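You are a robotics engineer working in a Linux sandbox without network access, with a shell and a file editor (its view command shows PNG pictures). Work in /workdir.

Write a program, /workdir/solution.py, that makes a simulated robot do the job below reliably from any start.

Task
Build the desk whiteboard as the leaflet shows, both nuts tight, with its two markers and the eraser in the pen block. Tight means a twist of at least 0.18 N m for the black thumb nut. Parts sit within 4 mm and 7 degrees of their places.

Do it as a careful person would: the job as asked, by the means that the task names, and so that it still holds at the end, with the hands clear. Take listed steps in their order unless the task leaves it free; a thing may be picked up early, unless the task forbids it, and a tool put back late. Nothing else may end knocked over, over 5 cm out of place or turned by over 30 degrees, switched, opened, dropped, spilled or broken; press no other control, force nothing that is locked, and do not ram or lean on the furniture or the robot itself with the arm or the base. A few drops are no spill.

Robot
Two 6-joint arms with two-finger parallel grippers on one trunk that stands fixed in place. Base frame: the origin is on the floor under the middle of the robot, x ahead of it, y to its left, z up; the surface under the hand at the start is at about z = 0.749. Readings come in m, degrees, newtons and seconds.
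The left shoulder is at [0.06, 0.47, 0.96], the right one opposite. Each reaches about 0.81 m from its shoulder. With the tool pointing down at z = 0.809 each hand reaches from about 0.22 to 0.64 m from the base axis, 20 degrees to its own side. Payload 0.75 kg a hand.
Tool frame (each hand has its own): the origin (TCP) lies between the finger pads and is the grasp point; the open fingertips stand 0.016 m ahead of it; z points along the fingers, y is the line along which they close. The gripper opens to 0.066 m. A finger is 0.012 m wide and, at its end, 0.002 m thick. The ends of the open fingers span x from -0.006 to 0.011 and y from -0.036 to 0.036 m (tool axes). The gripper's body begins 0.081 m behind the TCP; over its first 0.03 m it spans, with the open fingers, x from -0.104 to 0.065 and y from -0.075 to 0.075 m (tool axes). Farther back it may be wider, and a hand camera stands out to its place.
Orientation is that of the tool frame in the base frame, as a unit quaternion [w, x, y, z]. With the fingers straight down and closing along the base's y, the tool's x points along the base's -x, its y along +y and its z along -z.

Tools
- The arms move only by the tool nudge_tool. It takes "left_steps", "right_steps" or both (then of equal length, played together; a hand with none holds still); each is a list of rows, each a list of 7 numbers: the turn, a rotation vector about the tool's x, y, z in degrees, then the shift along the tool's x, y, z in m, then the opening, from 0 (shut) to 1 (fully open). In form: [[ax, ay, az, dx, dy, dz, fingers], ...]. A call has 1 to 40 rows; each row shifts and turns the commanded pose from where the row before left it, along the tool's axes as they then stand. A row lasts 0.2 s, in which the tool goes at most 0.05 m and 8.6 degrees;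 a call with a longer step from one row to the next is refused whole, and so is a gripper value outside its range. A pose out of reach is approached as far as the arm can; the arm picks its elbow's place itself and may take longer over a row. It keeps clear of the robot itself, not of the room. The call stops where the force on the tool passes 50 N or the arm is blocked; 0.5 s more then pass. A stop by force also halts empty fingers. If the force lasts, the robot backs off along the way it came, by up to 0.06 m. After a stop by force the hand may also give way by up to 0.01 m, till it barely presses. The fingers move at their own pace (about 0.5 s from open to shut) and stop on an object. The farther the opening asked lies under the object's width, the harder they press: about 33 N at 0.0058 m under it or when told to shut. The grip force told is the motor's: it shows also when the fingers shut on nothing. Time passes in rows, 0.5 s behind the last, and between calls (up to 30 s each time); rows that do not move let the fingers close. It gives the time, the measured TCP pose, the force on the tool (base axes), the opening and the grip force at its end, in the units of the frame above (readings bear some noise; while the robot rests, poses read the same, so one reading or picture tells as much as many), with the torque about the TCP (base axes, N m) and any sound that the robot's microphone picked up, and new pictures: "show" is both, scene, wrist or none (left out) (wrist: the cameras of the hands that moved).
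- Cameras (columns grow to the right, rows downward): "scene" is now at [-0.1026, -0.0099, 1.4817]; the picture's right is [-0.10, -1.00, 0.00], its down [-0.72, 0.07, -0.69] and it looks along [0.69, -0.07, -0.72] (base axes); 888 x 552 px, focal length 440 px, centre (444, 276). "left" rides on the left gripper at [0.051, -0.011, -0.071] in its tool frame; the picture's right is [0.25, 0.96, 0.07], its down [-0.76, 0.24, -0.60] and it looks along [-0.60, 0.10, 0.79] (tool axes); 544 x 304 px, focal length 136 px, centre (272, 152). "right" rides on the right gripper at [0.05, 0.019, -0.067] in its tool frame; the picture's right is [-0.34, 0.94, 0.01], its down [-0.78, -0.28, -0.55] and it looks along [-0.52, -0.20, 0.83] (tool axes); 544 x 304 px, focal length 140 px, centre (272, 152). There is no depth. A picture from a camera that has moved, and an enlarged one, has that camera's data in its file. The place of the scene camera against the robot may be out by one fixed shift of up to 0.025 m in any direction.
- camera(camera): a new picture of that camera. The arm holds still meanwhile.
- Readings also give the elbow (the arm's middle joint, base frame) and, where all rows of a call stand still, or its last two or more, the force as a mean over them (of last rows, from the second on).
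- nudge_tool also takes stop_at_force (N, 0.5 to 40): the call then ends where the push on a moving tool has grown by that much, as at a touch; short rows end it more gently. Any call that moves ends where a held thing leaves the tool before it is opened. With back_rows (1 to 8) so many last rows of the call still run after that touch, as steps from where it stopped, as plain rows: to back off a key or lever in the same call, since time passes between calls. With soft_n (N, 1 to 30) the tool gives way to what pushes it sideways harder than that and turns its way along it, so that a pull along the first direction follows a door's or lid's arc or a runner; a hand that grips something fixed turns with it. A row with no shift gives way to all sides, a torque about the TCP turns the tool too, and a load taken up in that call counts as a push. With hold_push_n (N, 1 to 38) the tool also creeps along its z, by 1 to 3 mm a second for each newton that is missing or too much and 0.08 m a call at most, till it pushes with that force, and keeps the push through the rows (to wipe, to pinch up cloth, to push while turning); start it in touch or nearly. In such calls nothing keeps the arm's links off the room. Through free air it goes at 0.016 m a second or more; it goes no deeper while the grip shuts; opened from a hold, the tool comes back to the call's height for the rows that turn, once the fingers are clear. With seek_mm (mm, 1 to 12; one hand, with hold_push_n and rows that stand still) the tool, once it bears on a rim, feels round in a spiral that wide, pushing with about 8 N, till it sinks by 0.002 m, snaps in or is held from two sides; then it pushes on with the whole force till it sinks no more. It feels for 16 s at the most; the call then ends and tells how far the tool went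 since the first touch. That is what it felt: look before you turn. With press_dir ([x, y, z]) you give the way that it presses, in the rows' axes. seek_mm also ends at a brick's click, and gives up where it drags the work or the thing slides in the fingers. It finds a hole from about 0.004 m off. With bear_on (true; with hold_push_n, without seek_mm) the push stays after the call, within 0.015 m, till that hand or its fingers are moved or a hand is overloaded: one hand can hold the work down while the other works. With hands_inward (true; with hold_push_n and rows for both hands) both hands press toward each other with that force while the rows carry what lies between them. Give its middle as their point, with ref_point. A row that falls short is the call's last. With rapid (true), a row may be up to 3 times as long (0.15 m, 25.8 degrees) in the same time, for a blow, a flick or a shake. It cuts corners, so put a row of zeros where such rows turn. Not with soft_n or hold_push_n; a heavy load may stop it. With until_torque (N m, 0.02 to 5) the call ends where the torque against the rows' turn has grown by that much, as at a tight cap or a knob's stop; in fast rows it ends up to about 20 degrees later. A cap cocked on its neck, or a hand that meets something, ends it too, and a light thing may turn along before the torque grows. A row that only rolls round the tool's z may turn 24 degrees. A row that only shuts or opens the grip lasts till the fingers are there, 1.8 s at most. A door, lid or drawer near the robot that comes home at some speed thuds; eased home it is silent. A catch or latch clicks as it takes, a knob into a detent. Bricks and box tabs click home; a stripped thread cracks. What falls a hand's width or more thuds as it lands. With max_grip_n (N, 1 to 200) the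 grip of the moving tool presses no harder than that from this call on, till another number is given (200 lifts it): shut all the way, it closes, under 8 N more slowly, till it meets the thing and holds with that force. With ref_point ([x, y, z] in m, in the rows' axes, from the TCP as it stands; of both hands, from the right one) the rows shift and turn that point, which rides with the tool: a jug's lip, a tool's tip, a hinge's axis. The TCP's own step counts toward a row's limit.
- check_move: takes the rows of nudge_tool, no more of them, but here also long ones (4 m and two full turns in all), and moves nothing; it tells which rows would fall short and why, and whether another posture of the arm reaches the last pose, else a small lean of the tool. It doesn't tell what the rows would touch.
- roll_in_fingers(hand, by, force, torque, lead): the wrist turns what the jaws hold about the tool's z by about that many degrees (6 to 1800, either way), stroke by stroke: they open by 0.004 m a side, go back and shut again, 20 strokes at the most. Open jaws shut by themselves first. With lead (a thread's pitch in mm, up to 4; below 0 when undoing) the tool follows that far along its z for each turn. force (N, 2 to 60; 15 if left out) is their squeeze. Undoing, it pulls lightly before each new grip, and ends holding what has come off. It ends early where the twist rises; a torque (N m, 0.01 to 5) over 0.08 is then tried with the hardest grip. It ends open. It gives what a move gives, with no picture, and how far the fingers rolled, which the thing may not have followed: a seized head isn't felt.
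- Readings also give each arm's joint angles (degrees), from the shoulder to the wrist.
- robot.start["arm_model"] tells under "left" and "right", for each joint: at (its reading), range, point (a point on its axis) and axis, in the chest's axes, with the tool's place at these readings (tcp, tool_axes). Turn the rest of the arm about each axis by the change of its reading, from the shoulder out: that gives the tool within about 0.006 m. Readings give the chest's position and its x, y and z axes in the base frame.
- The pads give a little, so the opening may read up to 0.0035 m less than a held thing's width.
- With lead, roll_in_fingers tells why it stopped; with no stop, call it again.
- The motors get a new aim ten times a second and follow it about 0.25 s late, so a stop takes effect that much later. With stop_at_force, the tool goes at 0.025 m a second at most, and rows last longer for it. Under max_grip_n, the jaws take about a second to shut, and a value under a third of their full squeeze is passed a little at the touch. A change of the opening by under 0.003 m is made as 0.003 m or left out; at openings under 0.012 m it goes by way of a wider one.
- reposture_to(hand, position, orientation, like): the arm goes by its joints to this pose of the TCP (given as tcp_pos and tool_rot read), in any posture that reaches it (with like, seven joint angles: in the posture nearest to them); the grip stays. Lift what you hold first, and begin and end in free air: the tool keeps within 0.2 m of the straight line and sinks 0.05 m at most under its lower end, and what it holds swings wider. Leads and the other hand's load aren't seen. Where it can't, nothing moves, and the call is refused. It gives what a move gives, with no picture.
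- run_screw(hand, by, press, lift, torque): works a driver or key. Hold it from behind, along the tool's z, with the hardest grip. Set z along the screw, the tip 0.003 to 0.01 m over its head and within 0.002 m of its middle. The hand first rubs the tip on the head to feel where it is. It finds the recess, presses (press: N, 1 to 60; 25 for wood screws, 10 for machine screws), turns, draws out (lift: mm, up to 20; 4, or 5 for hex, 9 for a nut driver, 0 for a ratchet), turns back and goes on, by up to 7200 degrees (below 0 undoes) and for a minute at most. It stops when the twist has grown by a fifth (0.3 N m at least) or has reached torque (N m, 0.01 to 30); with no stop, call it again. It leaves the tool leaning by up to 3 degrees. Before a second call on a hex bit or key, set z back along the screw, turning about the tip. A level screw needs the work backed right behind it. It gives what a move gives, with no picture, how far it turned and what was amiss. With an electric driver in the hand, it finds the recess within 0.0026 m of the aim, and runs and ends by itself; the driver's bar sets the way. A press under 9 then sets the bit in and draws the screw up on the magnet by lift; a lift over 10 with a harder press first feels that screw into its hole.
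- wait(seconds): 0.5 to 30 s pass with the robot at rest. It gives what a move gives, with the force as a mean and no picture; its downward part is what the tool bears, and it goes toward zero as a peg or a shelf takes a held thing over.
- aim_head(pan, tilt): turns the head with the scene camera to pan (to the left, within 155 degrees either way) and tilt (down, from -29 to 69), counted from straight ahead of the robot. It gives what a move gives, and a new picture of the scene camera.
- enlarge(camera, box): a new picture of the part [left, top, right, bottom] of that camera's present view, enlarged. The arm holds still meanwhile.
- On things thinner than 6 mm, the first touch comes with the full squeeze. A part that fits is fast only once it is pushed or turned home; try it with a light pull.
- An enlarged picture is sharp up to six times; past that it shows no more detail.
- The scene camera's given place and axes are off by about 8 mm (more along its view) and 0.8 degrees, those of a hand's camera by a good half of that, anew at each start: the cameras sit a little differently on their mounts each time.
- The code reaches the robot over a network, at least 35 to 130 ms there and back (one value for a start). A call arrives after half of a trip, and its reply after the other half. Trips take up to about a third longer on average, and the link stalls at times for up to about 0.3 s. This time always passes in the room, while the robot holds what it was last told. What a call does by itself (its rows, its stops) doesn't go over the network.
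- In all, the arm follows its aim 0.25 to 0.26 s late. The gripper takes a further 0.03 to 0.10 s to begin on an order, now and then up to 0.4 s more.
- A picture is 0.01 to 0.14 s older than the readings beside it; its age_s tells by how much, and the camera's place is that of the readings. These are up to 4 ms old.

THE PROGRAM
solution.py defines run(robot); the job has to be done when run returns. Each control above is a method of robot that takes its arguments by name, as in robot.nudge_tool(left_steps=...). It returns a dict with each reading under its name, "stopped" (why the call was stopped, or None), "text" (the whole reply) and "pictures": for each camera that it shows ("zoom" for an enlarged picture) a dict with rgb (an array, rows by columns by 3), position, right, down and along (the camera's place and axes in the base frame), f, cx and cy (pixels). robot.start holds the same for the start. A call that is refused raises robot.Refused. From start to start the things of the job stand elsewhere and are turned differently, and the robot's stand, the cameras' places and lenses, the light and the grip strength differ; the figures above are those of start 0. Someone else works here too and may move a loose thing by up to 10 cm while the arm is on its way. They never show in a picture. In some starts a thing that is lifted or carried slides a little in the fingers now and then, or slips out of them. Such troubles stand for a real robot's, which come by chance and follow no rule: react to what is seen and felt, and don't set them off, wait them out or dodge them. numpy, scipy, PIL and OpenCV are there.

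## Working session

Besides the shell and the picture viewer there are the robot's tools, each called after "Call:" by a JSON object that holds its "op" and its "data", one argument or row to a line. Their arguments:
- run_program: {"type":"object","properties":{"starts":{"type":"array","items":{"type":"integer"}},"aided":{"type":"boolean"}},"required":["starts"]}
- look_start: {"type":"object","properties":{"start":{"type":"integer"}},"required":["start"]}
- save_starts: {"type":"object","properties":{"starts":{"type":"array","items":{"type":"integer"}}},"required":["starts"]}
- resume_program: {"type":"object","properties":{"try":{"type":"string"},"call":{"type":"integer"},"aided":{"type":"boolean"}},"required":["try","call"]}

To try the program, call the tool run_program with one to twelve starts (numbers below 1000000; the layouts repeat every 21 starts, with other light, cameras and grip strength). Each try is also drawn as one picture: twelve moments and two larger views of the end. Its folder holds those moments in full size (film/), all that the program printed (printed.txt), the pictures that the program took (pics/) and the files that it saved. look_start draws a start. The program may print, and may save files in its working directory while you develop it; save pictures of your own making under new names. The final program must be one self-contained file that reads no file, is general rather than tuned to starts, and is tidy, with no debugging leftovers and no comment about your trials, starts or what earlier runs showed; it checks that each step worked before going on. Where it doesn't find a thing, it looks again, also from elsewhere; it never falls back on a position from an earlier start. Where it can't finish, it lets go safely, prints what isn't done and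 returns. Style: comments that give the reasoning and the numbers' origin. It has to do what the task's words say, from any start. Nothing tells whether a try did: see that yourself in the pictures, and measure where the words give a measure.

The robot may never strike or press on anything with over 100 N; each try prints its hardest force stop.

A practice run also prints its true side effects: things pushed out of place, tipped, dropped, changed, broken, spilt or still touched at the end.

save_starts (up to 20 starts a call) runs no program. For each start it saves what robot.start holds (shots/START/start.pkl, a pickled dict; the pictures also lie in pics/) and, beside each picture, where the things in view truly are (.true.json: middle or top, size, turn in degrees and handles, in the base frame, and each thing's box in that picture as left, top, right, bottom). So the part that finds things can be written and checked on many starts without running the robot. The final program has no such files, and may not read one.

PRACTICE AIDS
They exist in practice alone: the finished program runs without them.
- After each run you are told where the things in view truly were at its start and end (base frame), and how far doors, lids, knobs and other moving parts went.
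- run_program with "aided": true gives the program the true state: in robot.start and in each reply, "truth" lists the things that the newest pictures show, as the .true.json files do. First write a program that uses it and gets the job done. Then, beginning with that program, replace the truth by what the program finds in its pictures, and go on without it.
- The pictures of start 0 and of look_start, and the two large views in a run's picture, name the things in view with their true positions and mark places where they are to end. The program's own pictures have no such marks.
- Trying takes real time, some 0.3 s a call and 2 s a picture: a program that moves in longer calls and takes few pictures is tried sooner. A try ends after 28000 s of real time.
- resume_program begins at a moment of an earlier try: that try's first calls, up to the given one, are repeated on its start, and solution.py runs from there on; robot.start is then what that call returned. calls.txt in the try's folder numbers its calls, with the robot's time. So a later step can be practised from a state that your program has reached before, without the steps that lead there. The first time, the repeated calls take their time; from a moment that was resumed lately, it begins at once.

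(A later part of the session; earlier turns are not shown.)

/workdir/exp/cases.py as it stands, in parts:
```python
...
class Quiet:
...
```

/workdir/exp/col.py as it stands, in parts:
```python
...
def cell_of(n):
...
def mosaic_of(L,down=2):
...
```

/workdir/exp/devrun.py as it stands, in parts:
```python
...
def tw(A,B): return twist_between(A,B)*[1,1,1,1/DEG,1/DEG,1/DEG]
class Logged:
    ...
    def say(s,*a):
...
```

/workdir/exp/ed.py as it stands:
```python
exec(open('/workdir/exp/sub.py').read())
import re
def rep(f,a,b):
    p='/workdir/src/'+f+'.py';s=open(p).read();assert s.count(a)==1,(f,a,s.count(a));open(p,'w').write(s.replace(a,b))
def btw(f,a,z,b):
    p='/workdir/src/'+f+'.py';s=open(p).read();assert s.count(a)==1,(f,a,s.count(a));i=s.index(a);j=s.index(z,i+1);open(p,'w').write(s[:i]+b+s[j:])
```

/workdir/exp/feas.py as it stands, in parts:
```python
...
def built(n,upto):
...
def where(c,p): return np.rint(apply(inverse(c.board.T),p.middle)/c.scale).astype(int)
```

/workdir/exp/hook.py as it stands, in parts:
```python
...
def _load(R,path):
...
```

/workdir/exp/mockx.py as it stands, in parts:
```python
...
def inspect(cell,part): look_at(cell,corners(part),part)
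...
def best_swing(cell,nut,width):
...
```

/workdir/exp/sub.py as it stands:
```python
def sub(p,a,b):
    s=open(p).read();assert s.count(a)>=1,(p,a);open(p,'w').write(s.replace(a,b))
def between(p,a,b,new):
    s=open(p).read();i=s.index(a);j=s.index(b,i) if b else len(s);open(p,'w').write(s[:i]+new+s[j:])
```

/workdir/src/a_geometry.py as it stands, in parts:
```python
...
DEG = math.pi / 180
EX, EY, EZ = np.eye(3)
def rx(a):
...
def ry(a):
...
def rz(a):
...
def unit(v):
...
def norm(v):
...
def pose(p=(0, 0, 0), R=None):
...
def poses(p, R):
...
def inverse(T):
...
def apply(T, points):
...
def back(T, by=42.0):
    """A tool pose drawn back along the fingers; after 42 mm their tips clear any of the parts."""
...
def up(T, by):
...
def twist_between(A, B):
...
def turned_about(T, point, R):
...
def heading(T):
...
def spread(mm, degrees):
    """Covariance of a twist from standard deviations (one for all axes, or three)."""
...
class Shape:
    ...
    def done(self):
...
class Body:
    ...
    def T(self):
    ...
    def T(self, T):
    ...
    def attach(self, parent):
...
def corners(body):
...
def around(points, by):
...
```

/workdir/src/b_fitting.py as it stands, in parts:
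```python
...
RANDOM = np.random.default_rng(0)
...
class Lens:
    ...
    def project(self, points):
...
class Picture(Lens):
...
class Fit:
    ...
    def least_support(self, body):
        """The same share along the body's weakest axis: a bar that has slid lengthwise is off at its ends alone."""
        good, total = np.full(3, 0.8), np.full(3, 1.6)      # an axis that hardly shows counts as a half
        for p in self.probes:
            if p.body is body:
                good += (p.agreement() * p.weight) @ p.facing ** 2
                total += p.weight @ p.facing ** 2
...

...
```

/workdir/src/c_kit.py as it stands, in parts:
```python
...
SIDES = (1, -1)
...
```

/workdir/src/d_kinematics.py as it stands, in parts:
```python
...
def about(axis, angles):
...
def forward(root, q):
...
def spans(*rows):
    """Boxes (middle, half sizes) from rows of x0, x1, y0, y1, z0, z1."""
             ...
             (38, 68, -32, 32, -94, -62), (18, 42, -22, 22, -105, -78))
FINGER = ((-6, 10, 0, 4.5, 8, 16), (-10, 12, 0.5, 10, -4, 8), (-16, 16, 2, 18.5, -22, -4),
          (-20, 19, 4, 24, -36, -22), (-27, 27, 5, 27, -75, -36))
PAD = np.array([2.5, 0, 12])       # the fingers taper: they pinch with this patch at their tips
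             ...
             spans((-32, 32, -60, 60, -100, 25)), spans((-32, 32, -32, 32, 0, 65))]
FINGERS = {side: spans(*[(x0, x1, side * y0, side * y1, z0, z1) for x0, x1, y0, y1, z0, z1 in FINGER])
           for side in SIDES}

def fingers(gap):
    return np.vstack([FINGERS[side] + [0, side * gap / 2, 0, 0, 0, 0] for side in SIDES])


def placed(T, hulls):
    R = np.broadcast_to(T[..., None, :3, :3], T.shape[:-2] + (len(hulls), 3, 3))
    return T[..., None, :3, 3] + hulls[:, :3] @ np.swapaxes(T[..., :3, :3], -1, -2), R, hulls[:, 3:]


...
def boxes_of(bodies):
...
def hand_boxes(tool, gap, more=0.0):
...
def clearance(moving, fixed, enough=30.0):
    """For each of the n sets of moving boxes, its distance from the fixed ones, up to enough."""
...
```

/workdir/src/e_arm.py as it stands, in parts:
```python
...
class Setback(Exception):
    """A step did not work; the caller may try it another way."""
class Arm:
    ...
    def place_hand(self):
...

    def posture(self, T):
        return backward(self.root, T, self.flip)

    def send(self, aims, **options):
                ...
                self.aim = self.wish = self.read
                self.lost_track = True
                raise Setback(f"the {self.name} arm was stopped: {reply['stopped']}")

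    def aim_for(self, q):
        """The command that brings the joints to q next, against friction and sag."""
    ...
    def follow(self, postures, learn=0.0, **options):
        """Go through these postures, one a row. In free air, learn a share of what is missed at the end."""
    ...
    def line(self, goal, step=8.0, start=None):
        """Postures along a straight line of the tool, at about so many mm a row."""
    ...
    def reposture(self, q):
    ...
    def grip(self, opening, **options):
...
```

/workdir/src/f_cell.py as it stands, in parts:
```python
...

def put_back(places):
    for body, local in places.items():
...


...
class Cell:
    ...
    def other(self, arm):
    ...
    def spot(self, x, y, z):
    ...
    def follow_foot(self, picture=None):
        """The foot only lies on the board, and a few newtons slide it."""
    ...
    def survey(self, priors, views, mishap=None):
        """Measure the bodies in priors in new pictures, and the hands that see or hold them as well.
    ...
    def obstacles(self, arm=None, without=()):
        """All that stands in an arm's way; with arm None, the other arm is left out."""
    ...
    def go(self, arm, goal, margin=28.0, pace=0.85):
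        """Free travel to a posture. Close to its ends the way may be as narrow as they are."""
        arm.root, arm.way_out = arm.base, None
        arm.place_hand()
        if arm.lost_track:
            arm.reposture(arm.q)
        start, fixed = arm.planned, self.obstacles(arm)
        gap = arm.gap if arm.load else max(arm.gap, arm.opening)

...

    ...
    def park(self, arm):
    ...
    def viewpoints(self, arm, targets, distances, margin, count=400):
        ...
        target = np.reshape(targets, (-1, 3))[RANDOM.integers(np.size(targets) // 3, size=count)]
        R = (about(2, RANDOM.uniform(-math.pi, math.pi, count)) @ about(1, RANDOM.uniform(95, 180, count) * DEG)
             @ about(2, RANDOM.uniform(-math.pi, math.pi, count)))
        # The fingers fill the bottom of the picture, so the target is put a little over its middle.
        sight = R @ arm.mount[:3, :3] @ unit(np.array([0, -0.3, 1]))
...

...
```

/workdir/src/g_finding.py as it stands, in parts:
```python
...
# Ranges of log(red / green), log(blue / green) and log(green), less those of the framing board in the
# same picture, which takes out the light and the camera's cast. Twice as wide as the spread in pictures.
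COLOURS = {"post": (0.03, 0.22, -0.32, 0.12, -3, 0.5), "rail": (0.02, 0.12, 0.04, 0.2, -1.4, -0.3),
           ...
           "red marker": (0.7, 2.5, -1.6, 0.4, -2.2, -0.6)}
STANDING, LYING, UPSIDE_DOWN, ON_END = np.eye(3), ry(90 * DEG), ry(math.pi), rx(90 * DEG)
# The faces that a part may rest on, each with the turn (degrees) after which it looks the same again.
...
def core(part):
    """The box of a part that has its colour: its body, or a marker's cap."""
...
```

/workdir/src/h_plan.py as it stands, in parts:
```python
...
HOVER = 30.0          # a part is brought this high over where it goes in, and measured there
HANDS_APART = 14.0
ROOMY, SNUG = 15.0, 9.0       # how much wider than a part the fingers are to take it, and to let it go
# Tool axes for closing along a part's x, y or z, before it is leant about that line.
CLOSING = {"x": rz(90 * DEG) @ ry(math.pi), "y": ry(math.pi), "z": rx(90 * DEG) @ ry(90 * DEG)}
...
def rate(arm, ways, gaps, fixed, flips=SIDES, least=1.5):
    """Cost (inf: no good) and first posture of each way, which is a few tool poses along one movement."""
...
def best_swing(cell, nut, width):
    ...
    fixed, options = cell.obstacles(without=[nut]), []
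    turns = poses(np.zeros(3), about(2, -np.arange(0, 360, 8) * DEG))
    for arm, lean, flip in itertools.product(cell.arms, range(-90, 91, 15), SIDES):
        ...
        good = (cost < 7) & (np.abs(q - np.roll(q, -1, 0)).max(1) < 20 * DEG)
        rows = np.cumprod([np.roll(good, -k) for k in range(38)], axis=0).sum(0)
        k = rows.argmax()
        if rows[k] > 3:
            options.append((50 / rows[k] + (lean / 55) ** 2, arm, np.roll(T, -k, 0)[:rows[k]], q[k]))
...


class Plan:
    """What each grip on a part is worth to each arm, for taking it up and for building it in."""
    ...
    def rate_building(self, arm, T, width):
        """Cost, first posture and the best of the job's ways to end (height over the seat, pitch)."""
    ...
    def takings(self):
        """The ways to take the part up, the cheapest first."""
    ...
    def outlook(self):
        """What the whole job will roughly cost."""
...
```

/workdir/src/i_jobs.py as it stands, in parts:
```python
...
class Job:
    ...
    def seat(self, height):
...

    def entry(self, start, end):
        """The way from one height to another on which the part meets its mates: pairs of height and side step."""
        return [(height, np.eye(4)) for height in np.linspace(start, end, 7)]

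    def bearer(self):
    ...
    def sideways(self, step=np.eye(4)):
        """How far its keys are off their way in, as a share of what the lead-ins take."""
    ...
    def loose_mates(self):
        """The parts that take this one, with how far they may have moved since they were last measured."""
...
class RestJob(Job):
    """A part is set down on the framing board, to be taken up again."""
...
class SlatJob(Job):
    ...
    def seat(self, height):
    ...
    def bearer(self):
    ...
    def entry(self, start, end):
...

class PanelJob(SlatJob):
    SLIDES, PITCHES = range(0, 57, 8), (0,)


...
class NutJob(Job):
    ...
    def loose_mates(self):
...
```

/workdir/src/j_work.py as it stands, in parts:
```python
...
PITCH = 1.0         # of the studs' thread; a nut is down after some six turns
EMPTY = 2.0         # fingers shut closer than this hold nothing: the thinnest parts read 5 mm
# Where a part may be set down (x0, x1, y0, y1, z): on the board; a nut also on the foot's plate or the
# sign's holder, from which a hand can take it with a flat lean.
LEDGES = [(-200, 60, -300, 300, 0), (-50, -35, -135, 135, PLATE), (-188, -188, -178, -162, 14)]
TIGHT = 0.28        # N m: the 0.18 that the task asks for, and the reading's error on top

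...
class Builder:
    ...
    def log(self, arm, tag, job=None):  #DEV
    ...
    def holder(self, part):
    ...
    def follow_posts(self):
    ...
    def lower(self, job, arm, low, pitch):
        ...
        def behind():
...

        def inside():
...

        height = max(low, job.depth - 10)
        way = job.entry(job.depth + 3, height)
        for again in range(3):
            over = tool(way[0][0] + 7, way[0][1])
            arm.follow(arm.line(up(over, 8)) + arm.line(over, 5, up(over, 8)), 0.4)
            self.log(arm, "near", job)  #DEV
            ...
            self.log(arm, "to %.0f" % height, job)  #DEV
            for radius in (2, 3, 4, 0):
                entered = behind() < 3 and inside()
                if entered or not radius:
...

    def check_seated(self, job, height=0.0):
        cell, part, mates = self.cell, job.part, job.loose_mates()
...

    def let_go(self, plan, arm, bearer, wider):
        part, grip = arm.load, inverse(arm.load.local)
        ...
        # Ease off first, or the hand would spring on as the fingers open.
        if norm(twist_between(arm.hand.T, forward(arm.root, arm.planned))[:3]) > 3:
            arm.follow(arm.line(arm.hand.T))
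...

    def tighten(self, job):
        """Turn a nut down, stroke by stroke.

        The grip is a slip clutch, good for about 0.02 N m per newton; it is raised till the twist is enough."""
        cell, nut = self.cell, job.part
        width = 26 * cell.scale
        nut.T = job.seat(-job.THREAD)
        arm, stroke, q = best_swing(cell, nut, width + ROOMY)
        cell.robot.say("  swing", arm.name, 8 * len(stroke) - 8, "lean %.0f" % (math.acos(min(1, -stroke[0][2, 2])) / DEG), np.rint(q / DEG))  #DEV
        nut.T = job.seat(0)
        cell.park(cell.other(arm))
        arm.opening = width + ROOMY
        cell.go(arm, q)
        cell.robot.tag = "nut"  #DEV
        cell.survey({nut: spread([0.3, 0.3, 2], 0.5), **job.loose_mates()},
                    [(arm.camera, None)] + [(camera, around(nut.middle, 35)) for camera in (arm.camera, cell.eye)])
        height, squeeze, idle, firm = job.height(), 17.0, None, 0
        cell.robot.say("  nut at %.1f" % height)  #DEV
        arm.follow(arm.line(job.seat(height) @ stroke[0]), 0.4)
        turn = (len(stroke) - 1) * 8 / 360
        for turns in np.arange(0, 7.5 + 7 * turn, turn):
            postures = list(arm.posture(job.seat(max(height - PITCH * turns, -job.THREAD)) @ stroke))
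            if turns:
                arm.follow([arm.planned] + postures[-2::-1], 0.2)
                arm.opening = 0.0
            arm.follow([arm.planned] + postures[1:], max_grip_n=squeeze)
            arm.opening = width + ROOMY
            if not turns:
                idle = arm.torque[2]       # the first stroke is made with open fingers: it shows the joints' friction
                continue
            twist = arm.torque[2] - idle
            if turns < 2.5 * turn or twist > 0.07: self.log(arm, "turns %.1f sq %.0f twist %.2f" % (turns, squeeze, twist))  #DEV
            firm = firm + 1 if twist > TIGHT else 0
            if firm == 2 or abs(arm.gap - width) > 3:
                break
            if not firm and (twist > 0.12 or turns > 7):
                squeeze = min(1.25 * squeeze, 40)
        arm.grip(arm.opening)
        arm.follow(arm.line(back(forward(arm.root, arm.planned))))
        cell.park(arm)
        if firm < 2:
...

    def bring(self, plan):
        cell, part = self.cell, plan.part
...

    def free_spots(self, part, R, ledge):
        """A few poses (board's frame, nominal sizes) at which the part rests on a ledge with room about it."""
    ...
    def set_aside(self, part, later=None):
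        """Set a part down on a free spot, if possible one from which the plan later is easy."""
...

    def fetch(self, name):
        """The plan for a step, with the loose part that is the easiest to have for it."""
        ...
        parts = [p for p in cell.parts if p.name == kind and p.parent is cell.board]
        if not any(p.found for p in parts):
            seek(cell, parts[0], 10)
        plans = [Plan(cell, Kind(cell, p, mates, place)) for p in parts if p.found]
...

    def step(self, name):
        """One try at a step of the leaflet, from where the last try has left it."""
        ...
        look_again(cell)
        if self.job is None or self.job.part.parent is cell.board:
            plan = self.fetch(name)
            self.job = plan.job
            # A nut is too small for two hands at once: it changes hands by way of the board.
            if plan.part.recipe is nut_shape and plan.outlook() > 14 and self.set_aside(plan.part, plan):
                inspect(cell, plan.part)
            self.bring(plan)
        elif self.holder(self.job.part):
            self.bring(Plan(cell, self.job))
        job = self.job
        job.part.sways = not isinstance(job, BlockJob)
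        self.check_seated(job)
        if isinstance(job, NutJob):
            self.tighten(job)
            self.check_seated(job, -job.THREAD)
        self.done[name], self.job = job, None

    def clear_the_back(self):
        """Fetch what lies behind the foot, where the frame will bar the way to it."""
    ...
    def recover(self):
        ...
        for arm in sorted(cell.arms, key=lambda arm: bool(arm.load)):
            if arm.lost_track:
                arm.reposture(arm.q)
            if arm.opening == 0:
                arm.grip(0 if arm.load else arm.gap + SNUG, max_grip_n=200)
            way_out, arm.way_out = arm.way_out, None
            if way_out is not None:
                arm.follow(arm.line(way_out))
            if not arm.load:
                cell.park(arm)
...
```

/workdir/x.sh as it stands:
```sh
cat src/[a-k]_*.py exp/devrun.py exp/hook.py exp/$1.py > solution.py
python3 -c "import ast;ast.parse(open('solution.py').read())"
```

```bash
cd /workdir && cat > /tmp/e1.py <<'E'
exec(open('/workdir/exp/ed.py').read())
btw('g_finding','# same picture, which takes out','STANDING, LYING','''# same picture, which takes out the light and the camera's cast. They reach 3.5 standard deviations each way.
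COLOURS = {"post": (0.03, 0.23, -0.32, 0.12, -3, 0.5), "rail": (0, 0.14, 0.03, 0.2, -1.4, -0.25),
           "cork": (0.2, 0.6, -0.8, -0.07, -1.6, 0), "panel": (0.015, 0.16, -0.09, 0.12, -0.6, 0.8),
           "bar": (0.02, 0.15, 0, 0.13, -0.8, 0.4), "sign": (0.05, 0.52, -4, -0.52, -1.2, 0.7),
           "block": (-3, -0.4, -0.22, 0.45, -1.4, 0.45), "eraser": (-3, -0.35, -1.5, 0, -1.2, 0.5),
           "nut": (-0.02, 0.17, -0.04, 0.22, -3, -0.62), "blue marker": (-1.2, 0.3, 0.5, 2, -1.8, -0.3),
           "red marker": (0.65, 2.5, -1.6, 0.9, -2.2, -0.6)}
''')
rep('b_fitting','np.full(3, 0.8), np.full(3, 1.6)','np.full(3, 1.5), np.full(3, 3.0)')
btw('d_kinematics','FINGER = ((','PAD =','''# The fingers recede behind their tips, but that hollow is no room: the tips sweep it on the way in and out.
FINGER = ((-6, 10, 4.5, 8, 16), (-10, 12, 10, -4, 8), (-16, 16, 18.5, -22, -4), (-20, 19, 24, -36, -22), (-27, 27, 27, -75, -36))
''')
btw('d_kinematics','FINGERS = {','\n\ndef fingers','FINGERS = {side: spans(*[(x0, x1, 0, side * y, z0, z1) for x0, x1, y, z0, z1 in FINGER]) for side in SIDES}\n')
rep('i_jobs','''    def entry(self, start, end):
        """The way from one height to another on which the part meets its mates: pairs of height and side step."""
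        return [(height, np.eye(4)) for height in np.linspace(start, end, 7)]''','''    def entry(self, end, side):
        """The way down to a height on which the part meets its mates: pairs of height and side step."""
        return [(height, np.eye(4)) for height in np.linspace(self.depth + 3, end, 7)]''')
btw('i_jobs','''    def entry(self, start, end):''','\n\nclass PanelJob','''    def entry(self, end, side):
        # Lengthwise there is 0.8 mm of play and no lead-in. So the end on one side goes in first, 2 mm short
        # of its groove's bottom; pushed against that, it leaves the other end all the play there is.
        if self.DEPTH:
            return super().entry(end, side)
        stations = np.array([(10, -1.6, 3.2)] + [(-2.5, -1.6, 3.2)] * 2 + [(-2.5, 2.6, 3.2), (-12, 2.6, 2.4), (end - self.depth, 0, 0)])
        rows = np.array([np.interp(range(17), (0, 4, 6, 9, 13, 16), column) for column in stations.T]).T
        return [(self.depth + z, pose(side * y * EY, rx(-side * roll * DEG))) for z, y, roll in rows]
''')
rep('j_work','''        way = job.entry(job.depth + 3, height)
        for again in range(3):
''','''        for again in range(3):
            way = job.entry(height, SIDES[again % 2])
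''')
rep('j_work','''            for radius in (2, 3, 4, 0):
                entered = behind() < 3 and inside()''','''            for radius in (2, 3, 4.5, 0):
                entered = job.height() < height + 4.5 and inside()''')
btw('j_work','    def check_seated(','    def let_go(','''    def sits(self, job, height=0.0):
        """Whether the scene camera shows the part down at that height over its seat."""
        cell, part, mates = self.cell, job.part, job.loose_mates()
        cell.follow_foot()
        cell.robot.tag = "seated"  #DEV
        # It is looked for farther off only if it does not show in its place: a shadow may look much like it.
        for doubt in (spread([0.7, 0.7, 2], [0.7, 0.7, 0.4]), spread([0.7, 0.7, 15], [4, 1, 0.5])):
            part.T = job.seat(height)
            views = [(cell.eye, around(corners(part), 30))] + [(cell.eye, corners(mate)) for mate in mates]
            support = cell.survey({part: doubt, **mates}, views).least_support(part)
            cell.robot.say("  seated", tw(job.seat(height), part.T), "h %.1f" % job.height(), "sup 0 least %.2f" % support)  #DEV
            if support > 0.42:
                break
        self.follow_posts()
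        return support > 0.35 and job.height() < height + 3.5

''')
btw('j_work','    def tighten(','    def bring(','''    def tighten(self, job):
        """Turn a nut down, stroke by stroke.

        The grip is a slip clutch, good for 0.01 to 0.02 N m per newton; it is raised till the twist is enough."""
        def stroke(rows, squeeze):
            postures = list(arm.posture(job.seat(height) @ swing[:rows]))
            arm.opening = 0.0 if squeeze else wide
            arm.follow([arm.planned] + postures[1:], max_grip_n=squeeze or 200)
            torque, arm.opening = arm.torque[2], wide
            self.log(arm, "turns %d sq %.0f h %.1f twist %.2f" % (rows, squeeze, height, torque - idle.get(rows, torque)))  #DEV
            arm.follow([arm.planned] + postures[-2::-1], 0.2)
            return torque

        cell, nut, wide = self.cell, job.part, 26 * self.cell.scale + ROOMY
        measured, nut.T = nut.T, job.seat(-job.THREAD)
        arm, swing, q = best_swing(cell, nut, wide)
        cell.robot.say("  swing", arm.name, 8 * len(swing) - 8, "lean %.0f" % (math.acos(min(1, -swing[0][2, 2])) / DEG), np.rint(q / DEG))  #DEV
        nut.T, arm.opening = measured, wide
        cell.go(arm, q)
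        arm.way_out = None
        idle, twists, squeeze, height, turns = {}, [0.0], 17.0, 0.0, 0.0
        for n in itertools.count():
            if n % 6 == 0:
                cell.robot.tag = "nut"  #DEV
                cell.survey({nut: spread([0.3, 0.3, 2], 0.5), **job.loose_mates()},
                            [(arm.camera, None)] + [(camera, around(nut.middle, 35)) for camera in (arm.camera, cell.eye)])
                height = job.height()
                arm.follow(arm.line(job.seat(height) @ swing[0]), 0.4)
            # Slipping fingers work the nut out sideways, so once it is down the strokes are short.
            down = twists[-1] > 0.1 or turns > job.THREAD / PITCH + 3
            rows = min(5, len(swing)) if down else len(swing)
            if rows not in idle:
                idle[rows] = stroke(rows, 0)       # open fingers show how much of the torque is the joints' friction
            if down and twists[-1] < FIRM:
                squeeze *= 1.25
            twists.append(stroke(rows, squeeze) - idle[rows])
            turn = (rows - 1) * SWING_STEP / 360
            turns, height = turns + turn, max(height - PITCH * turn, -job.THREAD)
            nut.T = job.seat(height)
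            # The gripper gives out at about 33 N, so past 70 there have been three strokes with all its force.
            if min(twists[-2:]) > FIRM or squeeze > 70:
                break
        arm.follow(arm.line(back(forward(arm.root, arm.planned))))
        cell.park(arm)
        if sorted(twists[-4:])[-2] < TIGHT or not self.sits(job, -job.THREAD):
            raise Setback("the nut does not come tight")

''')
rep('j_work','TIGHT = 0.28        # N m: the 0.18 that the task asks for, and the reading\'s error on top','''TIGHT = 0.21        # N m: the 0.18 that the task asks for, and the reading's usual error on top
FIRM = 0.3          # what the nuts are given where the pads grip well enough''')
rep('h_plan','np.arange(0, 360, 8) * DEG','np.arange(0, 360, SWING_STEP) * DEG')
rep('h_plan','for k in range(38)]','for k in range(18)]')
rep('h_plan','''        k = rows.argmax()
''','''        k = np.argmax(rows - 0.01 * np.minimum(cost + np.roll(cost, -9) + np.roll(cost, -17), 21))
''')
rep('h_plan','HANDS_APART = 14.0\n','HANDS_APART = 14.0\nSWING_STEP = 8        # degrees that a row turns a nut by\n')
btw('j_work','''        job = self.job
        job.part.sways''','        self.done[name], self.job','''        job = self.job
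        job.part.sways = True
        if not self.sits(job):
            job.part.attach(cell.board)
            raise Setback(f"the {job.part.name} is not in its place")
        if isinstance(job, NutJob):
            self.tighten(job)
        job.part.sways = not isinstance(job, BlockJob)
''')
rep('j_work','''        if not any(p.found for p in parts):
''','''        if self.job:
            parts = [self.job.part]
        if not any(p.found for p in parts):
''')
rep('j_work','''            # A nut is too small for two hands at once: it changes hands by way of the board.
            if plan.part.recipe is nut_shape and plan.outlook() > 14 and self.set_aside(plan.part, plan):
                inspect(cell, plan.part)
            self.bring(plan)
''','''            if plan.job.sideways() < 4 and abs(plan.job.height() + 2) < 5:
                plan.part.attach(plan.job.bearer())      # the close look shows it in its place after all
            else:
                if plan.job.sideways() < 4:
                    plan.job.lift += max(plan.job.depth - plan.job.height(), 0)
                # A nut is too small for two hands at once: it changes hands by way of the board.
                if plan.part.recipe is nut_shape and plan.outlook() > 14 and self.set_aside(plan.part, plan):
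                    inspect(cell, plan.part)
                self.bring(plan)
''')
rep('j_work','''            if arm.opening == 0:
''','''            if arm.gap > arm.opening + 0.5:
''')
rep('f_cell','''        arm.root, arm.way_out = arm.base, None
        arm.place_hand()
        if arm.lost_track:
            arm.reposture(arm.q)
''','''        if arm.lost_track:
            arm.reposture(arm.q)
        elif arm.lag() > 10:
            arm.lost_track = True
            raise Setback(f"the {arm.name} hand is caught on something")
        arm.root, arm.way_out = arm.base, None
        arm.place_hand()
''')
rep('e_arm','''    def posture(self, T):''','''    def lag(self):
        return norm((self.hand.T - forward(self.root, self.planned))[:3, 3])

    def posture(self, T):''')
rep('j_work','if norm(twist_between(arm.hand.T, forward(arm.root, arm.planned))[:3]) > 3:','if arm.lag() > 3:')
rep('e_arm','''                self.lost_track = True
                raise''','''                self.lost_track = True
                if self.way_out is None:
                    self.way_out = up(back(self.hand.T, 30), 30)
                raise''')
E
python3 /tmp/e1.py; cat exp/mockx.py; cat all.sh ms.sh; grep -n 'fingers(' src/*.py
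```

```text
# perception stand-ins for the kinematic mock
def first_look(cell):
    cheat(cell,TR);cell.board.found=True
    have=[p.name for p in cell.parts]
    for t in TR:
        if t['name'] in KIND and t['tilt']>=2:
            k=KIND[t['name']];p=Part(k,globals()[k+'_shape'],cell.scale,cell.board);p.T=true_pose(t)@pose(R=ry(t['tilt']*DEG) if t['tilt']>15 else np.eye(3));p.T=shifted(p.T,np.array(t['centre'])*1e3-p.middle);p.found=True;cell.parts.append(p)
            for nm,L,fo,sw in pickle.load(open('/workdir/data/scene%d.pkl'%(n%21),'rb')):
                if nm==k and fo and norm(L[:3,3]-p.local[:3,3])<40 and abs(math.acos(min(1,L[2,2]))/DEG-t['tilt'])<6: m=p.middle;p.local=L;p.T=shifted(p.T,m-p.middle)
    if os.environ.get('DUMP'): _dump(cell.robot,cell,'/workdir/data/cell%d.pkl'%(n%21));os._exit(0)
look_again=lambda c:None
Cell.follow_foot=lambda c,p=None:None
panorama=lambda c:None
look_over=lambda c,p:None
def inspect(cell,part): look_at(cell,corners(part),part)
Logged.fitlog=lambda s,tag,fit,pics,text='',big=0:0
Cell.tour=lambda c,a:None
Calibration.solve=lambda s:None
Calibration.doubt=lambda s,a:spread(.5,.1)
def _survey(self,priors,views,mishap=None):
    self.read_arms()
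    class F:
        least_support=lambda *a:.7;support=lambda *a:(.7,100)
    return F()
Cell.survey=_survey
_rep=Mock.rep
def rep(s,**k):
    r=_rep(s,**k)
    for h in s.A: r[h+'_ft_torque']=[0,0,.4*(s.g[h]<.027)]
    return r
Mock.rep=rep
_bs=best_swing
def best_swing(cell,nut,width):
    r=_bs(cell,nut,width);WIDTH[r[0].name]=26*cell.scale;return r
export OMP_NUM_THREADS=1
echo ${@:-0 1 2 3 4 5 6 7 8 9 10 11 12 34 14 15 16 17 18 19} | tr ' ' '\n' | xargs -P2 -n1 python3 /workdir/exp/mock.py
for i in ${@:-0 1 2 3 4 5 6 7 8 9 10 11 12 34 14 15 16 17 18 19}; do echo -n "$i: $(grep -c ===== /tmp/mock$i/out.txt) ho$(grep -c 'hand over' /tmp/mock$i/out.txt) as$(grep -c 'aside' /tmp/mock$i/out.txt) sw$(grep swing /tmp/mock$i/out.txt | awk '{printf " %s/%s",$7,$9}') $(tail -1 /tmp/mock$i/out.txt | cut -d' ' -f4) | "; grep 'SETBACK\|CRASH' /tmp/mock$i/out.txt | cut -c1-200 | head -1; done
src/d_kinematics.py:103:def fingers(gap):
src/f_cell.py:142:            robot.append(Body("hand", block_of(np.vstack([fingers(arm.gap), PALM[:3], camera])), None, arm.hand, 0.5))
```

```bash
cd /workdir && cat > /tmp/e1.py <<'E'
exec(open('/workdir/exp/ed.py').read())
btw('d_kinematics','# The fingers recede behind','PAD =','''FINGER = np.array([(-6, 10, 0, 4.5, 8, 16), (-10, 12, 0.5, 10, -4, 8), (-16, 16, 2, 18.5, -22, -4),
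                   (-20, 19, 4, 24, -36, -22), (-27, 27, 5, 27, -75, -36)])
''')
btw('d_kinematics','FINGERS = {','\n\ndef placed','''# The fingers recede behind their tips, but that hollow is no room: the tips sweep it on the way in and out.
FINGERS = {side: spans(*FINGER * (1, 1, 0, side, 1, 1)) for side in SIDES}


def fingers(gap):
    return np.vstack([spans(*FINGER * (1, 1, side, side, 1, 1)) + [0, side * gap / 2, 0, 0, 0, 0] for side in SIDES])
''')
rep('j_work','so past 70 there','so past 60 there');rep('j_work','squeeze > 70','squeeze > 60')
E
python3 /tmp/e1.py; sh x.sh full; time sh all.sh; sh ms.sh
```

```text
0: 14 ho5 as0 sw 96/30 136/0 c25] | 1: 8 ho6 as0 sw c16] | [257 t550 w16 c15] SETBACK no grip on the sign leads to its place first_grip:2041 < take:2243 < bring:2473 < step:2573 < <lambda>:2665 < persist:2628
2: 14 ho6 as1 sw 96/30 128/30 c29] | 3: 14 ho6 as1 sw 128/30 104/30 c25] | 4: 14 ho3 as0 sw 136/0 96/45 c20] | 5: 14 ho9 as0 sw 104/45 104/30 c32] | 6: 8 ho4 as0 sw c19] | [234 t468 w17 c17] SETBACK no grip on the sign leads to its place first_grip:2041 < take:2243 < bring:2473 < step:2573 < <lambda>:2665 < persist:2628
7: 14 ho9 as1 sw 80/30 80/45 c32] | 8: 14 ho4 as1 sw 104/30 136/0 c30] | 9: 14 ho7 as1 sw 96/30 136/30 c29] | 10: 14 ho6 as0 sw 104/30 120/30 c26] | 11: 14 ho8 as0 sw 96/30 104/30 c25] | 12: 14 ho6 as0 sw 112/30 136/15 c27] | 34: 14 ho8 as1 sw 104/45 112/45 c24] | 14: 14 ho10 as1 sw 80/45 96/30 c54] | 15: 14 ho7 as0 sw 128/30 80/45 c25] | 16: 14 ho5 as1 sw 136/0 80/45 c26] | 17: 10 ho5 as8 sw 72/45 c81] | [310 t654 w37 c36] SETBACK no grip on the nut leads to its place first_grip:2041 < take:2243 < bring:2473 < step:2573 < <lambda>:2665 < persist:2628
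18: 14 ho7 as1 sw 128/30 120/30 c30] | 19: 14 ho8 as1 sw 32/90 120/30 c46] | 
real	5m22.821s
user	9m44.739s
sys	0m36.815s
```

```bash
cd /workdir && cat exp/feas.py; grep 'plan sign' /tmp/mock{1,6,34,18}/out.txt | cut -c1-200 | awk -F: '!s[$1]++'; cat > /tmp/a.py <<'E'
exec(open('/workdir/exp/feas.py').read())
for n in (1,6,13,18,17,19):
    c=_load(Quiet(),'/workdir/data/cell%d.pkl'%n)
    print(n,'board',c.board.T[:2,3],round(heading(c.board.T)/DEG),round(c.scale,3))
    for p in c.parts:
        if p.name==('sign' if n not in(17,19) else 'nut'): print('   ',p.name,p.middle,apply(inverse(c.board.T),p.middle),'x',p.T[:3,0],'y',p.T[:3,1],'z',p.T[:3,2])
E
python3 /tmp/a.py; ls data/col/43/pics | head -20 | tr '\n' ' '; python3 show.py 1 1000 '026_start85/fit/0014*@1300,0,2664,1104'
```

```text
exec(open('/workdir/exp/cases.py').read())
def built(n,upto):
    c=_load(Quiet(),'/workdir/data/cell%d.pkl'%n);b=Builder(c)
    for name,(kind,K,mates,place) in STEPS.items():
        ps=[p for p in c.parts if p.name==kind and p.parent is c.board]
        jobs=[K(c,p,[b.done[m].part for m in mates] or [c.foot],place) for p in ps]
        if name==upto: return c,b,jobs
        j=jobs[0];j.part.T=j.seat(0);j.part.attach(j.bearer());b.done[name]=j
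def where(c,p): return np.rint(apply(inverse(c.board.T),p.middle)/c.scale).astype(int)
/tmp/mock1/out.txt:[257 t550 w16 c15]   plan sign direct inf take 0.9 build [inf inf] best inf
/tmp/mock6/out.txt:[234 t468 w17 c17]   plan sign direct inf take inf build [1.23  inf] best inf
/tmp/mock34/out.txt:[282 t588 w20 c19]   plan sign direct inf take 4.7 build [5.27  inf] best 16.6 right [  0.   -11.87  22.26] z [ 1. -0.  0.] y [ 0. -0. -1.] span 27
/tmp/mock18/out.txt:[274 t540 w25 c25]   plan sign direct inf take 4.3 build [1.74 1.79] best 13.6 right [  0.   -11.65  21.85] z [ 1. -0. -0.] y [-0. -0. -1.] span 26
1 board [564. -15.] -1 0.939
    sign [ 561.   -397.    759.91] [   3.67 -381.99    8.91] x [-0.37  0.93  0.  ] y [-0.93 -0.37  0.  ] z [0. 0. 1.]
6 board [524. 100.] 5 0.987
    sign [ 641. -174.  756.] [  92.67 -283.15    6.  ] x [ 0. -0.  1.] y [-0.64  0.77  0.  ] z [-0.77 -0.64  0.  ]
13 board [535. -46.] 7 0.989
    sign [ 322. -175.  770.] [-227.13 -102.08    4.  ] x [ 0.19  0.06 -0.98] y [-0.73 -0.66 -0.18] z [-0.65  0.75 -0.08]
18 board [485. -13.] 6 0.971
    sign [276. -39. 757.] [-210.57   -4.01    6.  ] x [ 0. -0. -1.] y [0.28 0.96 0.  ] z [ 0.96 -0.28  0.  ]
17 board [537. -86.] 0 0.943
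    nut [ 538.   -436.    758.08] [   1.   -350.      7.08] x [-0.98  0.19  0.  ] y [-0.19 -0.98  0.  ] z [0. 0. 1.]
    nut [ 638. -209.  753.] [ 101. -123.    2.] x [ 0.66 -0.41 -0.63] y [ 0.28  0.91 -0.3 ] z [0.7  0.02 0.71]
19 board [ 564. -113.] -6 0.98
    nut [ 398.   -183.    768.35] [-157.77  -86.97    7.35] x [-0.14 -0.99  0.  ] y [ 0.99 -0.14  0.  ] z [0. 0. 1.]
    nut [ 641. -407.  761.] [ 107.31 -284.34    0.  ] x [ 0.93  0.28 -0.24] y [-0.25  0.96  0.15] z [ 0.28 -0.08  0.96]
000_left.json 000_left.png 000_right.json 000_right.png 000_scene.json 000_scene.png 006_scene.json 006_scene.png 007_zoom.json 007_zoom.png 008_zoom.json 008_zoom.png 009_zoom.json 009_zoom.png 012_left.json 012_left.png 013_zoom.json 013_zoom.png 015_left.json 015_left.png 
```

View /workdir/v/p.png

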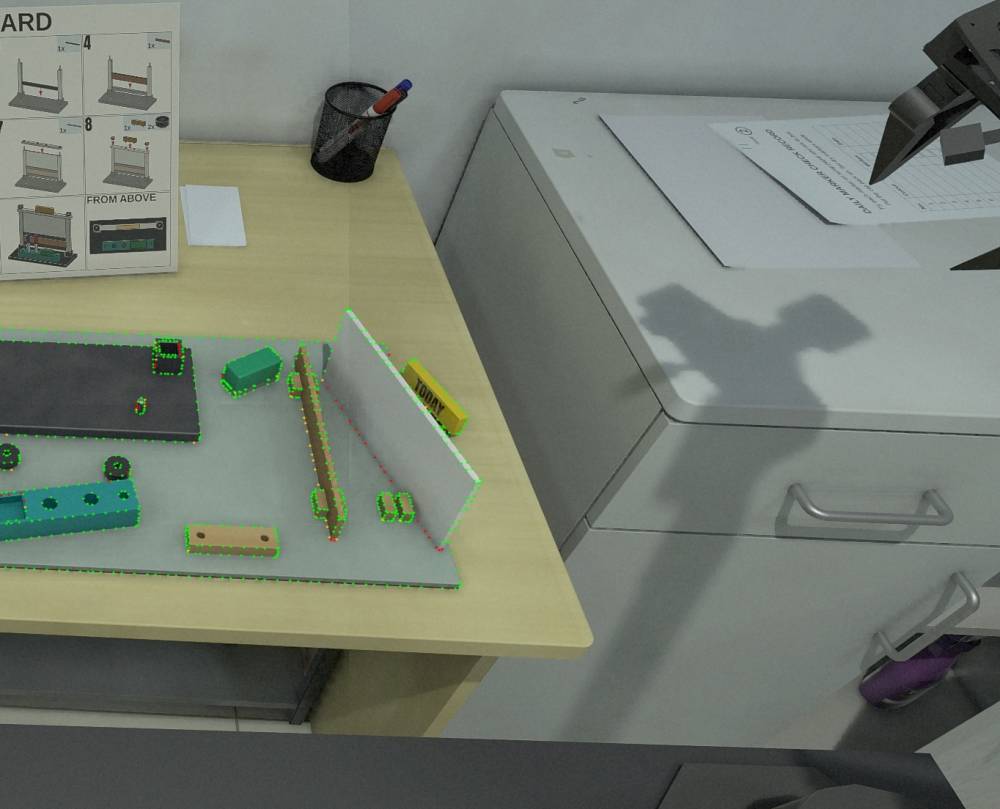

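```bash
cd /workdir && cat > /tmp/e1.py <<'E'
exec(open('/workdir/exp/ed.py').read())
btw('d_kinematics','# The fingers recede behind','\n\ndef fingers','''# The fingers recede behind their tips, but that hollow is no room: the tips sweep it on the way in and out.
SWEPT = np.vstack([FINGER[[0, 2, 3, 4]], (-10, 12, 0, 10, -75, 8)])
FINGERS = {side: spans(*SWEPT * (1, 1, side, side, 1, 1)) for side in SIDES}
''')
E
python3 /tmp/e1.py; sh x.sh full; cat > /tmp/a.py <<'E'
exec(open('/workdir/exp/feas.py').read())
for n in (1,5,7,14,17,19):
    c,b,jobs=built(n,'sign');p=Plan(c,jobs[0]);print(n,[round(x.min(),1) for x in p.building.values()],end=' ')
    for a,x in p.building.items():
        if x.min()<np.inf: print(a.name,apply(p.grips.T[0,x.argmin()],PAD),p.grips.T[0,x.argmin()][:3,2],end=' ')
    print()
c,b,jobs=built(17,'left post');nut=[p for p in c.parts if p.name=='nut'][1]
p=Plan(c,RestJob(c,nut,[c.board],pose((-120,-100,0))))
for t in p.takings()[:8]: print('%.1f'%t.cost,t.arm.name,'z in part',t.grip[:3,2],'world',(nut.T@t.grip)[:3,2],'y',(nut.T@t.grip)[:3,1],t.building,np.rint(t.posture/DEG))
E
OMP_NUM_THREADS=1 python3 /tmp/a.py
```

```text
1 [np.float64(inf), np.float64(4.6)] right [ 0.   31.94 23.49] [-0.   -0.97 -0.26] 
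5 [np.float64(6.9), np.float64(1.9)] left [ 0.   36.58 25.55] [-0.   -0.97 -0.26] right [ 0.   17.83 24.77] [-0.   -0.87 -0.5 ] 
7 [np.float64(4.3), np.float64(inf)] left [ 0.   32.43 23.85] [-0.   -0.97 -0.26] 
14 [np.float64(13.7), np.float64(4.3)] left [ 0.   35.33 24.63] [-0.   -0.97 -0.26] right [ 0.   32.43 23.85] [-0.   -0.97 -0.26] 
17 [np.float64(inf), np.float64(1.8)] right [ 0.   16.98 23.59] [-0.   -0.87 -0.5 ] 
19 [np.float64(inf), np.float64(1.7)] right [ 0.   17.64 24.51] [-0.   -0.87 -0.5 ] 
6.9 right z in part [ 0.68  0.68 -0.26] world [ 0.46  0.33 -0.82] y [-0.27  0.94  0.23] inf [21. 43. 81. 22. 23. -9.]
6.9 right z in part [ 0.68  0.68 -0.26] world [ 0.46  0.33 -0.82] y [-0.27  0.94  0.23] inf [21. 43. 81. 22. 23. -9.]
7.7 right z in part [ 0.61  0.61 -0.5 ] world [ 0.22  0.29 -0.93] y [ 0.27 -0.94 -0.23] inf [  20.   51.   59. -165.  -52.   -2.]
7.7 right z in part [ 0.61  0.61 -0.5 ] world [ 0.22  0.29 -0.93] y [ 0.27 -0.94 -0.23] inf [  20.   51.   59. -165.  -52.   -2.]
8.0 right z in part [ 0.6   0.63 -0.49] world [ 0.23  0.31 -0.92] y [ 0.39 -0.9  -0.21] inf [  19.   51.   61. -163.  -50.  -11.]
8.0 right z in part [ 0.6   0.63 -0.49] world [ 0.23  0.31 -0.92] y [ 0.39 -0.9  -0.21] inf [  19.   51.   61. -163.  -50.  -11.]
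8.1 right z in part [ 0.68  0.68 -0.26] world [ 0.46  0.33 -0.82] y [-0.27  0.94  0.23] inf [21. 43. 81. 22. 23. -9.]
8.1 right z in part [ 0.68  0.68 -0.26] world [ 0.46  0.33 -0.82] y [-0.27  0.94  0.23] inf [21. 43. 81. 22. 23. -9.]
```

```bash
cd /workdir && cat > /tmp/a.py <<'E'
exec(open('/workdir/exp/feas.py').read())
c,b,jobs=built(6,'sign');p=Plan(c,jobs[0]);s=p.part
for tilt in (0,8,12,16,20):
  for yaw in (0,20,-20,33,-33,45,-45):
    APPROACHES=[(SNUG,tilt,yaw,0),(SNUG,-tilt,yaw,0)]
    for t in p.takings()[:1]: print(tilt,yaw,'%.1f'%t.cost,t.arm.name,apply(t.grip,PAD),'world',(s.T@t.grip)[:3,2],'y',(s.T@t.grip)[:3,1],'span %.0f'%t.span,np.rint(t.posture/DEG))
E
OMP_NUM_THREADS=1 python3 /tmp/a.py; python3 - <<'E'
exec(open('/workdir/exp/col.py').read())
c,s,L=cell_of(48);M=mosaic_of(L,1);p=Picture(M,c.eye);u,v=p.project(c.spot(94,-287,6))[0].astype(int)
cv2.imwrite('/workdir/v/p.png',cv2.resize(M['rgb'][v-150:v+200,u-350:u+250,::-1],None,fx=1.3,fy=1.3))
E
```

```text
(no output)
```

View /workdir/v/p.png

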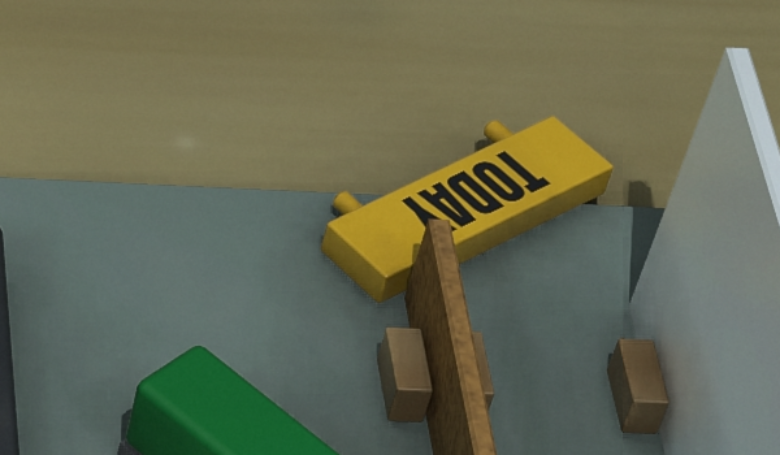

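```bash
cd /workdir && grep -n 'def turned_about' -A6 src/a_geometry.py; grep -n 'def poses' -A8 src/*.py | cut -d- -f3-; grep -n 'def back\b\|def back(\|def up(' -A2 src/*.py | cut -d: -f3- ; cat > /tmp/e1.py <<'E'
exec(open('/workdir/exp/ed.py').read())
btw('j_work','# Where a part may be set down','TIGHT =','''# The attitudes in which a part may be let go on the board, those that it then comes to rest in, and their costs.
# A nut rights itself from a tilt of up to 60 degrees, which spares the hand a lean that it has no room for.
SETTINGS = [(STANDING, STANDING, 0), (LYING, LYING, 10), (LYING.T, LYING.T, 10), (UPSIDE_DOWN, UPSIDE_DOWN, 10)]
NUT_SETTINGS = [(STANDING, STANDING, 0), (ry(30 * DEG), STANDING, 3), (LYING, LYING, 20)]
''')
btw('j_work','    def free_spots(','    def fetch(','''    def free_spots(self, part, R):
        """A few poses (board's frame, nominal sizes) at which the part rests on the board with room about it."""
        cell = self.cell
        xyz = RANDOM.uniform((-200, -300, 0), (60, 300, 0), (1500, 3)) - EZ * (part.shape.corners @ R[2]).min() / cell.scale
        places = poses(xyz, about(2, RANDOM.uniform(-math.pi, math.pi, len(xyz))) @ R)
        T = cell.board.T @ poses(cell.scale * xyz, places[:, :3, :3])
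        middles, axes, halves = cell.obstacles(without=[part])
        higher = middles[:, 2] + (np.abs(axes[:, 2]) * halves).sum(1) > cell.spot(0, 0, 1)[2]
        room = clearance(placed(T, part.shape.hulls), (middles[higher], axes[higher], halves[higher]), 40)
        # Both arms reach best straight ahead of the robot, at about 0.4 m.
        dislike = np.where(room > 8, 4000 / np.maximum(room, 1) + np.linalg.norm(T[:, :2, 3] - (400, 0), axis=1), np.inf)
        for _ in range(6):
            k = np.argmin(dislike)
            if dislike[k] < np.inf:
                yield places[k]
            dislike += 100 * (np.linalg.norm(xyz - xyz[k], axis=1) < 50)

    def set_aside(self, part, later=None):
        """Set a part down on a free spot, if possible one from which the plan later is easy."""
        cell, arm, before = self.cell, self.holder(part), part.local
        best = np.inf, None, None
        for R, rest, dislike in NUT_SETTINGS if part.recipe is nut_shape else SETTINGS:
            for place in self.free_spots(part, R):
                if best[0] < 16:
                    break
                plan = Plan(cell, RestJob(cell, part, [cell.board], place))
                cost = plan.rate_building(arm, plan.grips.turns @ inverse(before), arm.gap)[0].min() if arm else plan.outlook()
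                cell.robot.say("    spot", place[:3, 3], "%.1f" % cost)  #DEV
                T = up(plan.job.seat(0) @ pose(R=R.T @ rest), (part.shape.corners @ R[2]).min() - (part.shape.corners @ rest[2]).min())
                if later and cost < np.inf:
                    part.T = T
                    cost, part.local = cost + min(later.outlook(), 50), before
                best = min(best, (cost + dislike, plan, T), key=lambda option: option[0])
        cost, plan, T = best
        cell.robot.say("  aside", part.name, "%.1f" % cost, plan and plan.job.place[:3, 2:].T.ravel())  #DEV
        if plan:
            self.bring(plan)
            part.T, part.sways = T, True
        return bool(plan)

    def shove(self, plan):
        """Where no grip takes a part as it lies, push one of its ends round with the shut fingertips."""
        cell, part, before, options = self.cell, plan.part, plan.part.T, []
        hull, R = core(part), leaning_down(50, 500)[:, None]
        middle, half = apply(before, hull[:3]), before[:3, hull[3:].argmax()] * hull[3:].max()
        for end, side in itertools.product(SIDES, SIDES):
            push = side * unit(np.cross(EZ, end * half))
            touch = middle + 0.8 * end * half - push * (np.abs(push @ before[:3, :3]) @ hull[3:])
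            way = poses(touch + np.outer((-20, -20, 20, 10), push) + np.outer((45, 4, 4, 45), EZ) - R @ PAD, R.repeat(4, 1))
            clear = clearance(hand_boxes(way[:, 1], 0), boxes_of([part])) > 3
            # A rod that is pushed near one end turns about a point a little past its middle.
            part.T = after = turned_about(np.eye(4), middle - 0.4 * end * half, rz(side * 28 / (1.2 * norm(half)))) @ before
            later = min(plan.outlook(), 50) + 30 * (clearance(placed(up(after, 2), part.shape.hulls), plan.fixed)[0] < -1)
            # Of two ways, the one towards the board's middle is the safer.
            later, part.T = later + 3 * push @ unit(middle - cell.board.middle), before
            for arm in cell.arms:
                cost, q = rate(arm, way, 0, plan.fixed)
                k = np.argmin(np.where(clear, cost, np.inf))
                options += [(cost[k] + later, arm, q[k], way[k], after)] * bool(clear[k] and cost[k] < np.inf)
        if not options or abs(half[2]) > 0.5 * norm(half):
            raise Setback(f"no hand gets at the {part.name}")
        _, arm, q, way, after = min(options, key=lambda option: option[0])
        cell.robot.say("  shove", [round(o[0], 1) for o in options], way[2, :3, 3] - way[1, :3, 3], way[0, :3, 2])  #DEV
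        cell.park(cell.other(arm))
        cell.go(arm, q)
        cell.survey({}, [(arm.camera, None)])
        globals().get("WIDTH", {})[arm.name] = 0  #DEV
        arm.grip(3)
        for T in way[1:]:
            arm.follow(arm.line(T, 5))
            self.log(arm, "shoving")  #DEV
        part.T, part.sways = after, True
        cell.park(arm)

''')
btw('j_work','''        if self.job is None or self.job.part.parent is cell.board:
''','''        elif self.holder(self.job.part):''','''        if self.job is None or self.job.part.parent is cell.board:
            self.build_in(self.fetch(name))
''')
rep('j_work','''    def step(self, name):''','''    def build_in(self, plan):
        self.job, job, part = plan.job, plan.job, plan.part
        if job.sideways() < 4:
            # An earlier try has left it on its way in, or in its place after all.
            if job.height() < 3:
                return part.attach(job.bearer())
            job.lift += max(job.depth - job.height(), 0)
        for _ in range(2):
            if part.recipe is not nut_shape and not plan.takings():
                self.shove(plan)
            # A nut is too small for two hands at once: it changes hands by way of the board.
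            elif not (part.recipe is nut_shape and plan.outlook() > 14 and self.set_aside(part, plan)):
                break
            inspect(self.cell, part)
        return self.bring(plan)

    def step(self, name):''')
rep('f_cell','''        R = (about(2, RANDOM.uniform(-math.pi, math.pi, count)) @ about(1, RANDOM.uniform(95, 180, count) * DEG)
             @ about(2, RANDOM.uniform(-math.pi, math.pi, count)))
''','''        R = leaning_down(85, count)
''')
rep('f_cell','''def put_back(places):''','''def leaning_down(most, count):
    """Random attitudes of a tool that points down to within so many degrees."""
    turns = RANDOM.uniform(-math.pi, math.pi, (2, count))
    return about(2, turns[0]) @ about(1, RANDOM.uniform(180 - most, 180, count) * DEG) @ about(2, turns[1])


def put_back(places):''')
E
python3 /tmp/e1.py; sh x.sh full; sh all.sh 6 17 19 3; sh ms.sh 6 17 19 3; grep -h 'shov\|aside' /tmp/mock{6,17,19,3}/out.txt | cut -c1-150
```

```text
99:def turned_about(T, point, R):
100-    return pose(point + R @ (T[:3, 3] - point), R @ T[:3, :3])
101-
102-
103-def heading(T):
104-    return math.atan2(T[1, 0] - T[0, 1], T[0, 0] + T[1, 1])
105-
src/a_geometry.py:63:def poses(p, R):
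    T = np.zeros(R.shape[:-2] + (4, 4))
    T[..., :3, :3], T[..., :3, 3], T[..., 3, 3] = R, p, 1
    return T


def inverse(T):
    return np.linalg.inv(T)

def back(T, by=42.0):
src/a_geometry.py-82-    """A tool pose drawn back along the fingers; after 42 mm their tips clear any of the parts."""

--
def up(T, by):
src/a_geometry.py-87-    return shifted(T, by * EZ)
src/a_geometry.py-88-
6: 8 ho4 as0 sw c70] | [253 t532 w28 c28] SETBACK no grip on the sign leads to its place first_grip:2047 < take:2250 < bring:2480 < build_in:2611 < step:2620 < <lambda>:2712 < persist:2675
17: 14 ho7 as1 sw 72/45 136/30 c52] | 19: 14 ho8 as1 sw 32/90 120/30 c55] | 3: 14 ho6 as1 sw 128/30 104/30 c28] | [235 t492 w20 c20]   shove [np.float64(52.3)] [30.84 25.47  0.  ] [ 0.42  0.29 -0.86]
[239 t498 w20 c20]     shoving err [-0.6  -0.22 -0.69 -0.04  0.1  -0.  ] F [0 0 0] M [0.  0.  0.4] gap 3.0
[240 t501 w20 c20]     shoving err [-0.04 -0.01 -0.08 -0.    0.01 -0.  ] F [0 0 0] M [0.  0.  0.4] gap 3.0
[241 t504 w20 c20]     shoving err [-0.03 -0.01  0.02  0.    0.01 -0.  ] F [0 0 0] M [0.  0.  0.4] gap 3.0
[244 t512 w21 c21]   shove [np.float64(26.6), np.float64(50.8), np.float64(15.0)] [13.95 37.49  0.  ] [ 0.47  0.42 -0.78]
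[248 t518 w21 c21]     shoving err [-0.04 -0.01 -0.05 -0.    0.01  0.  ] F [0 0 0] M [0.  0.  0.4] gap 3.0
[249 t521 w21 c21]     shoving err [-0.03 -0.01 -0.04 -0.    0.01  0.  ] F [0 0 0] M [0.  0.  0.4] gap 3.0
[250 t523 w21 c21]     shoving err [-0.02 -0.    0.04 -0.    0.    0.  ] F [0 0 0] M [0.  0.  0.4] gap 3.0
[9 t18 w5 c5]   aside nut 14.4 [   0.47    0.18    0.87 -125.86 -128.34    6.5 ]
[286 t551 w31 c31]   aside nut 33.0 [  -0.99   -0.16    0.   -195.42  117.27   13.  ]
[9 t15 w1 c1]   aside nut 3.8 [   0.      0.      1.   -111.84  -86.12    0.  ]
```

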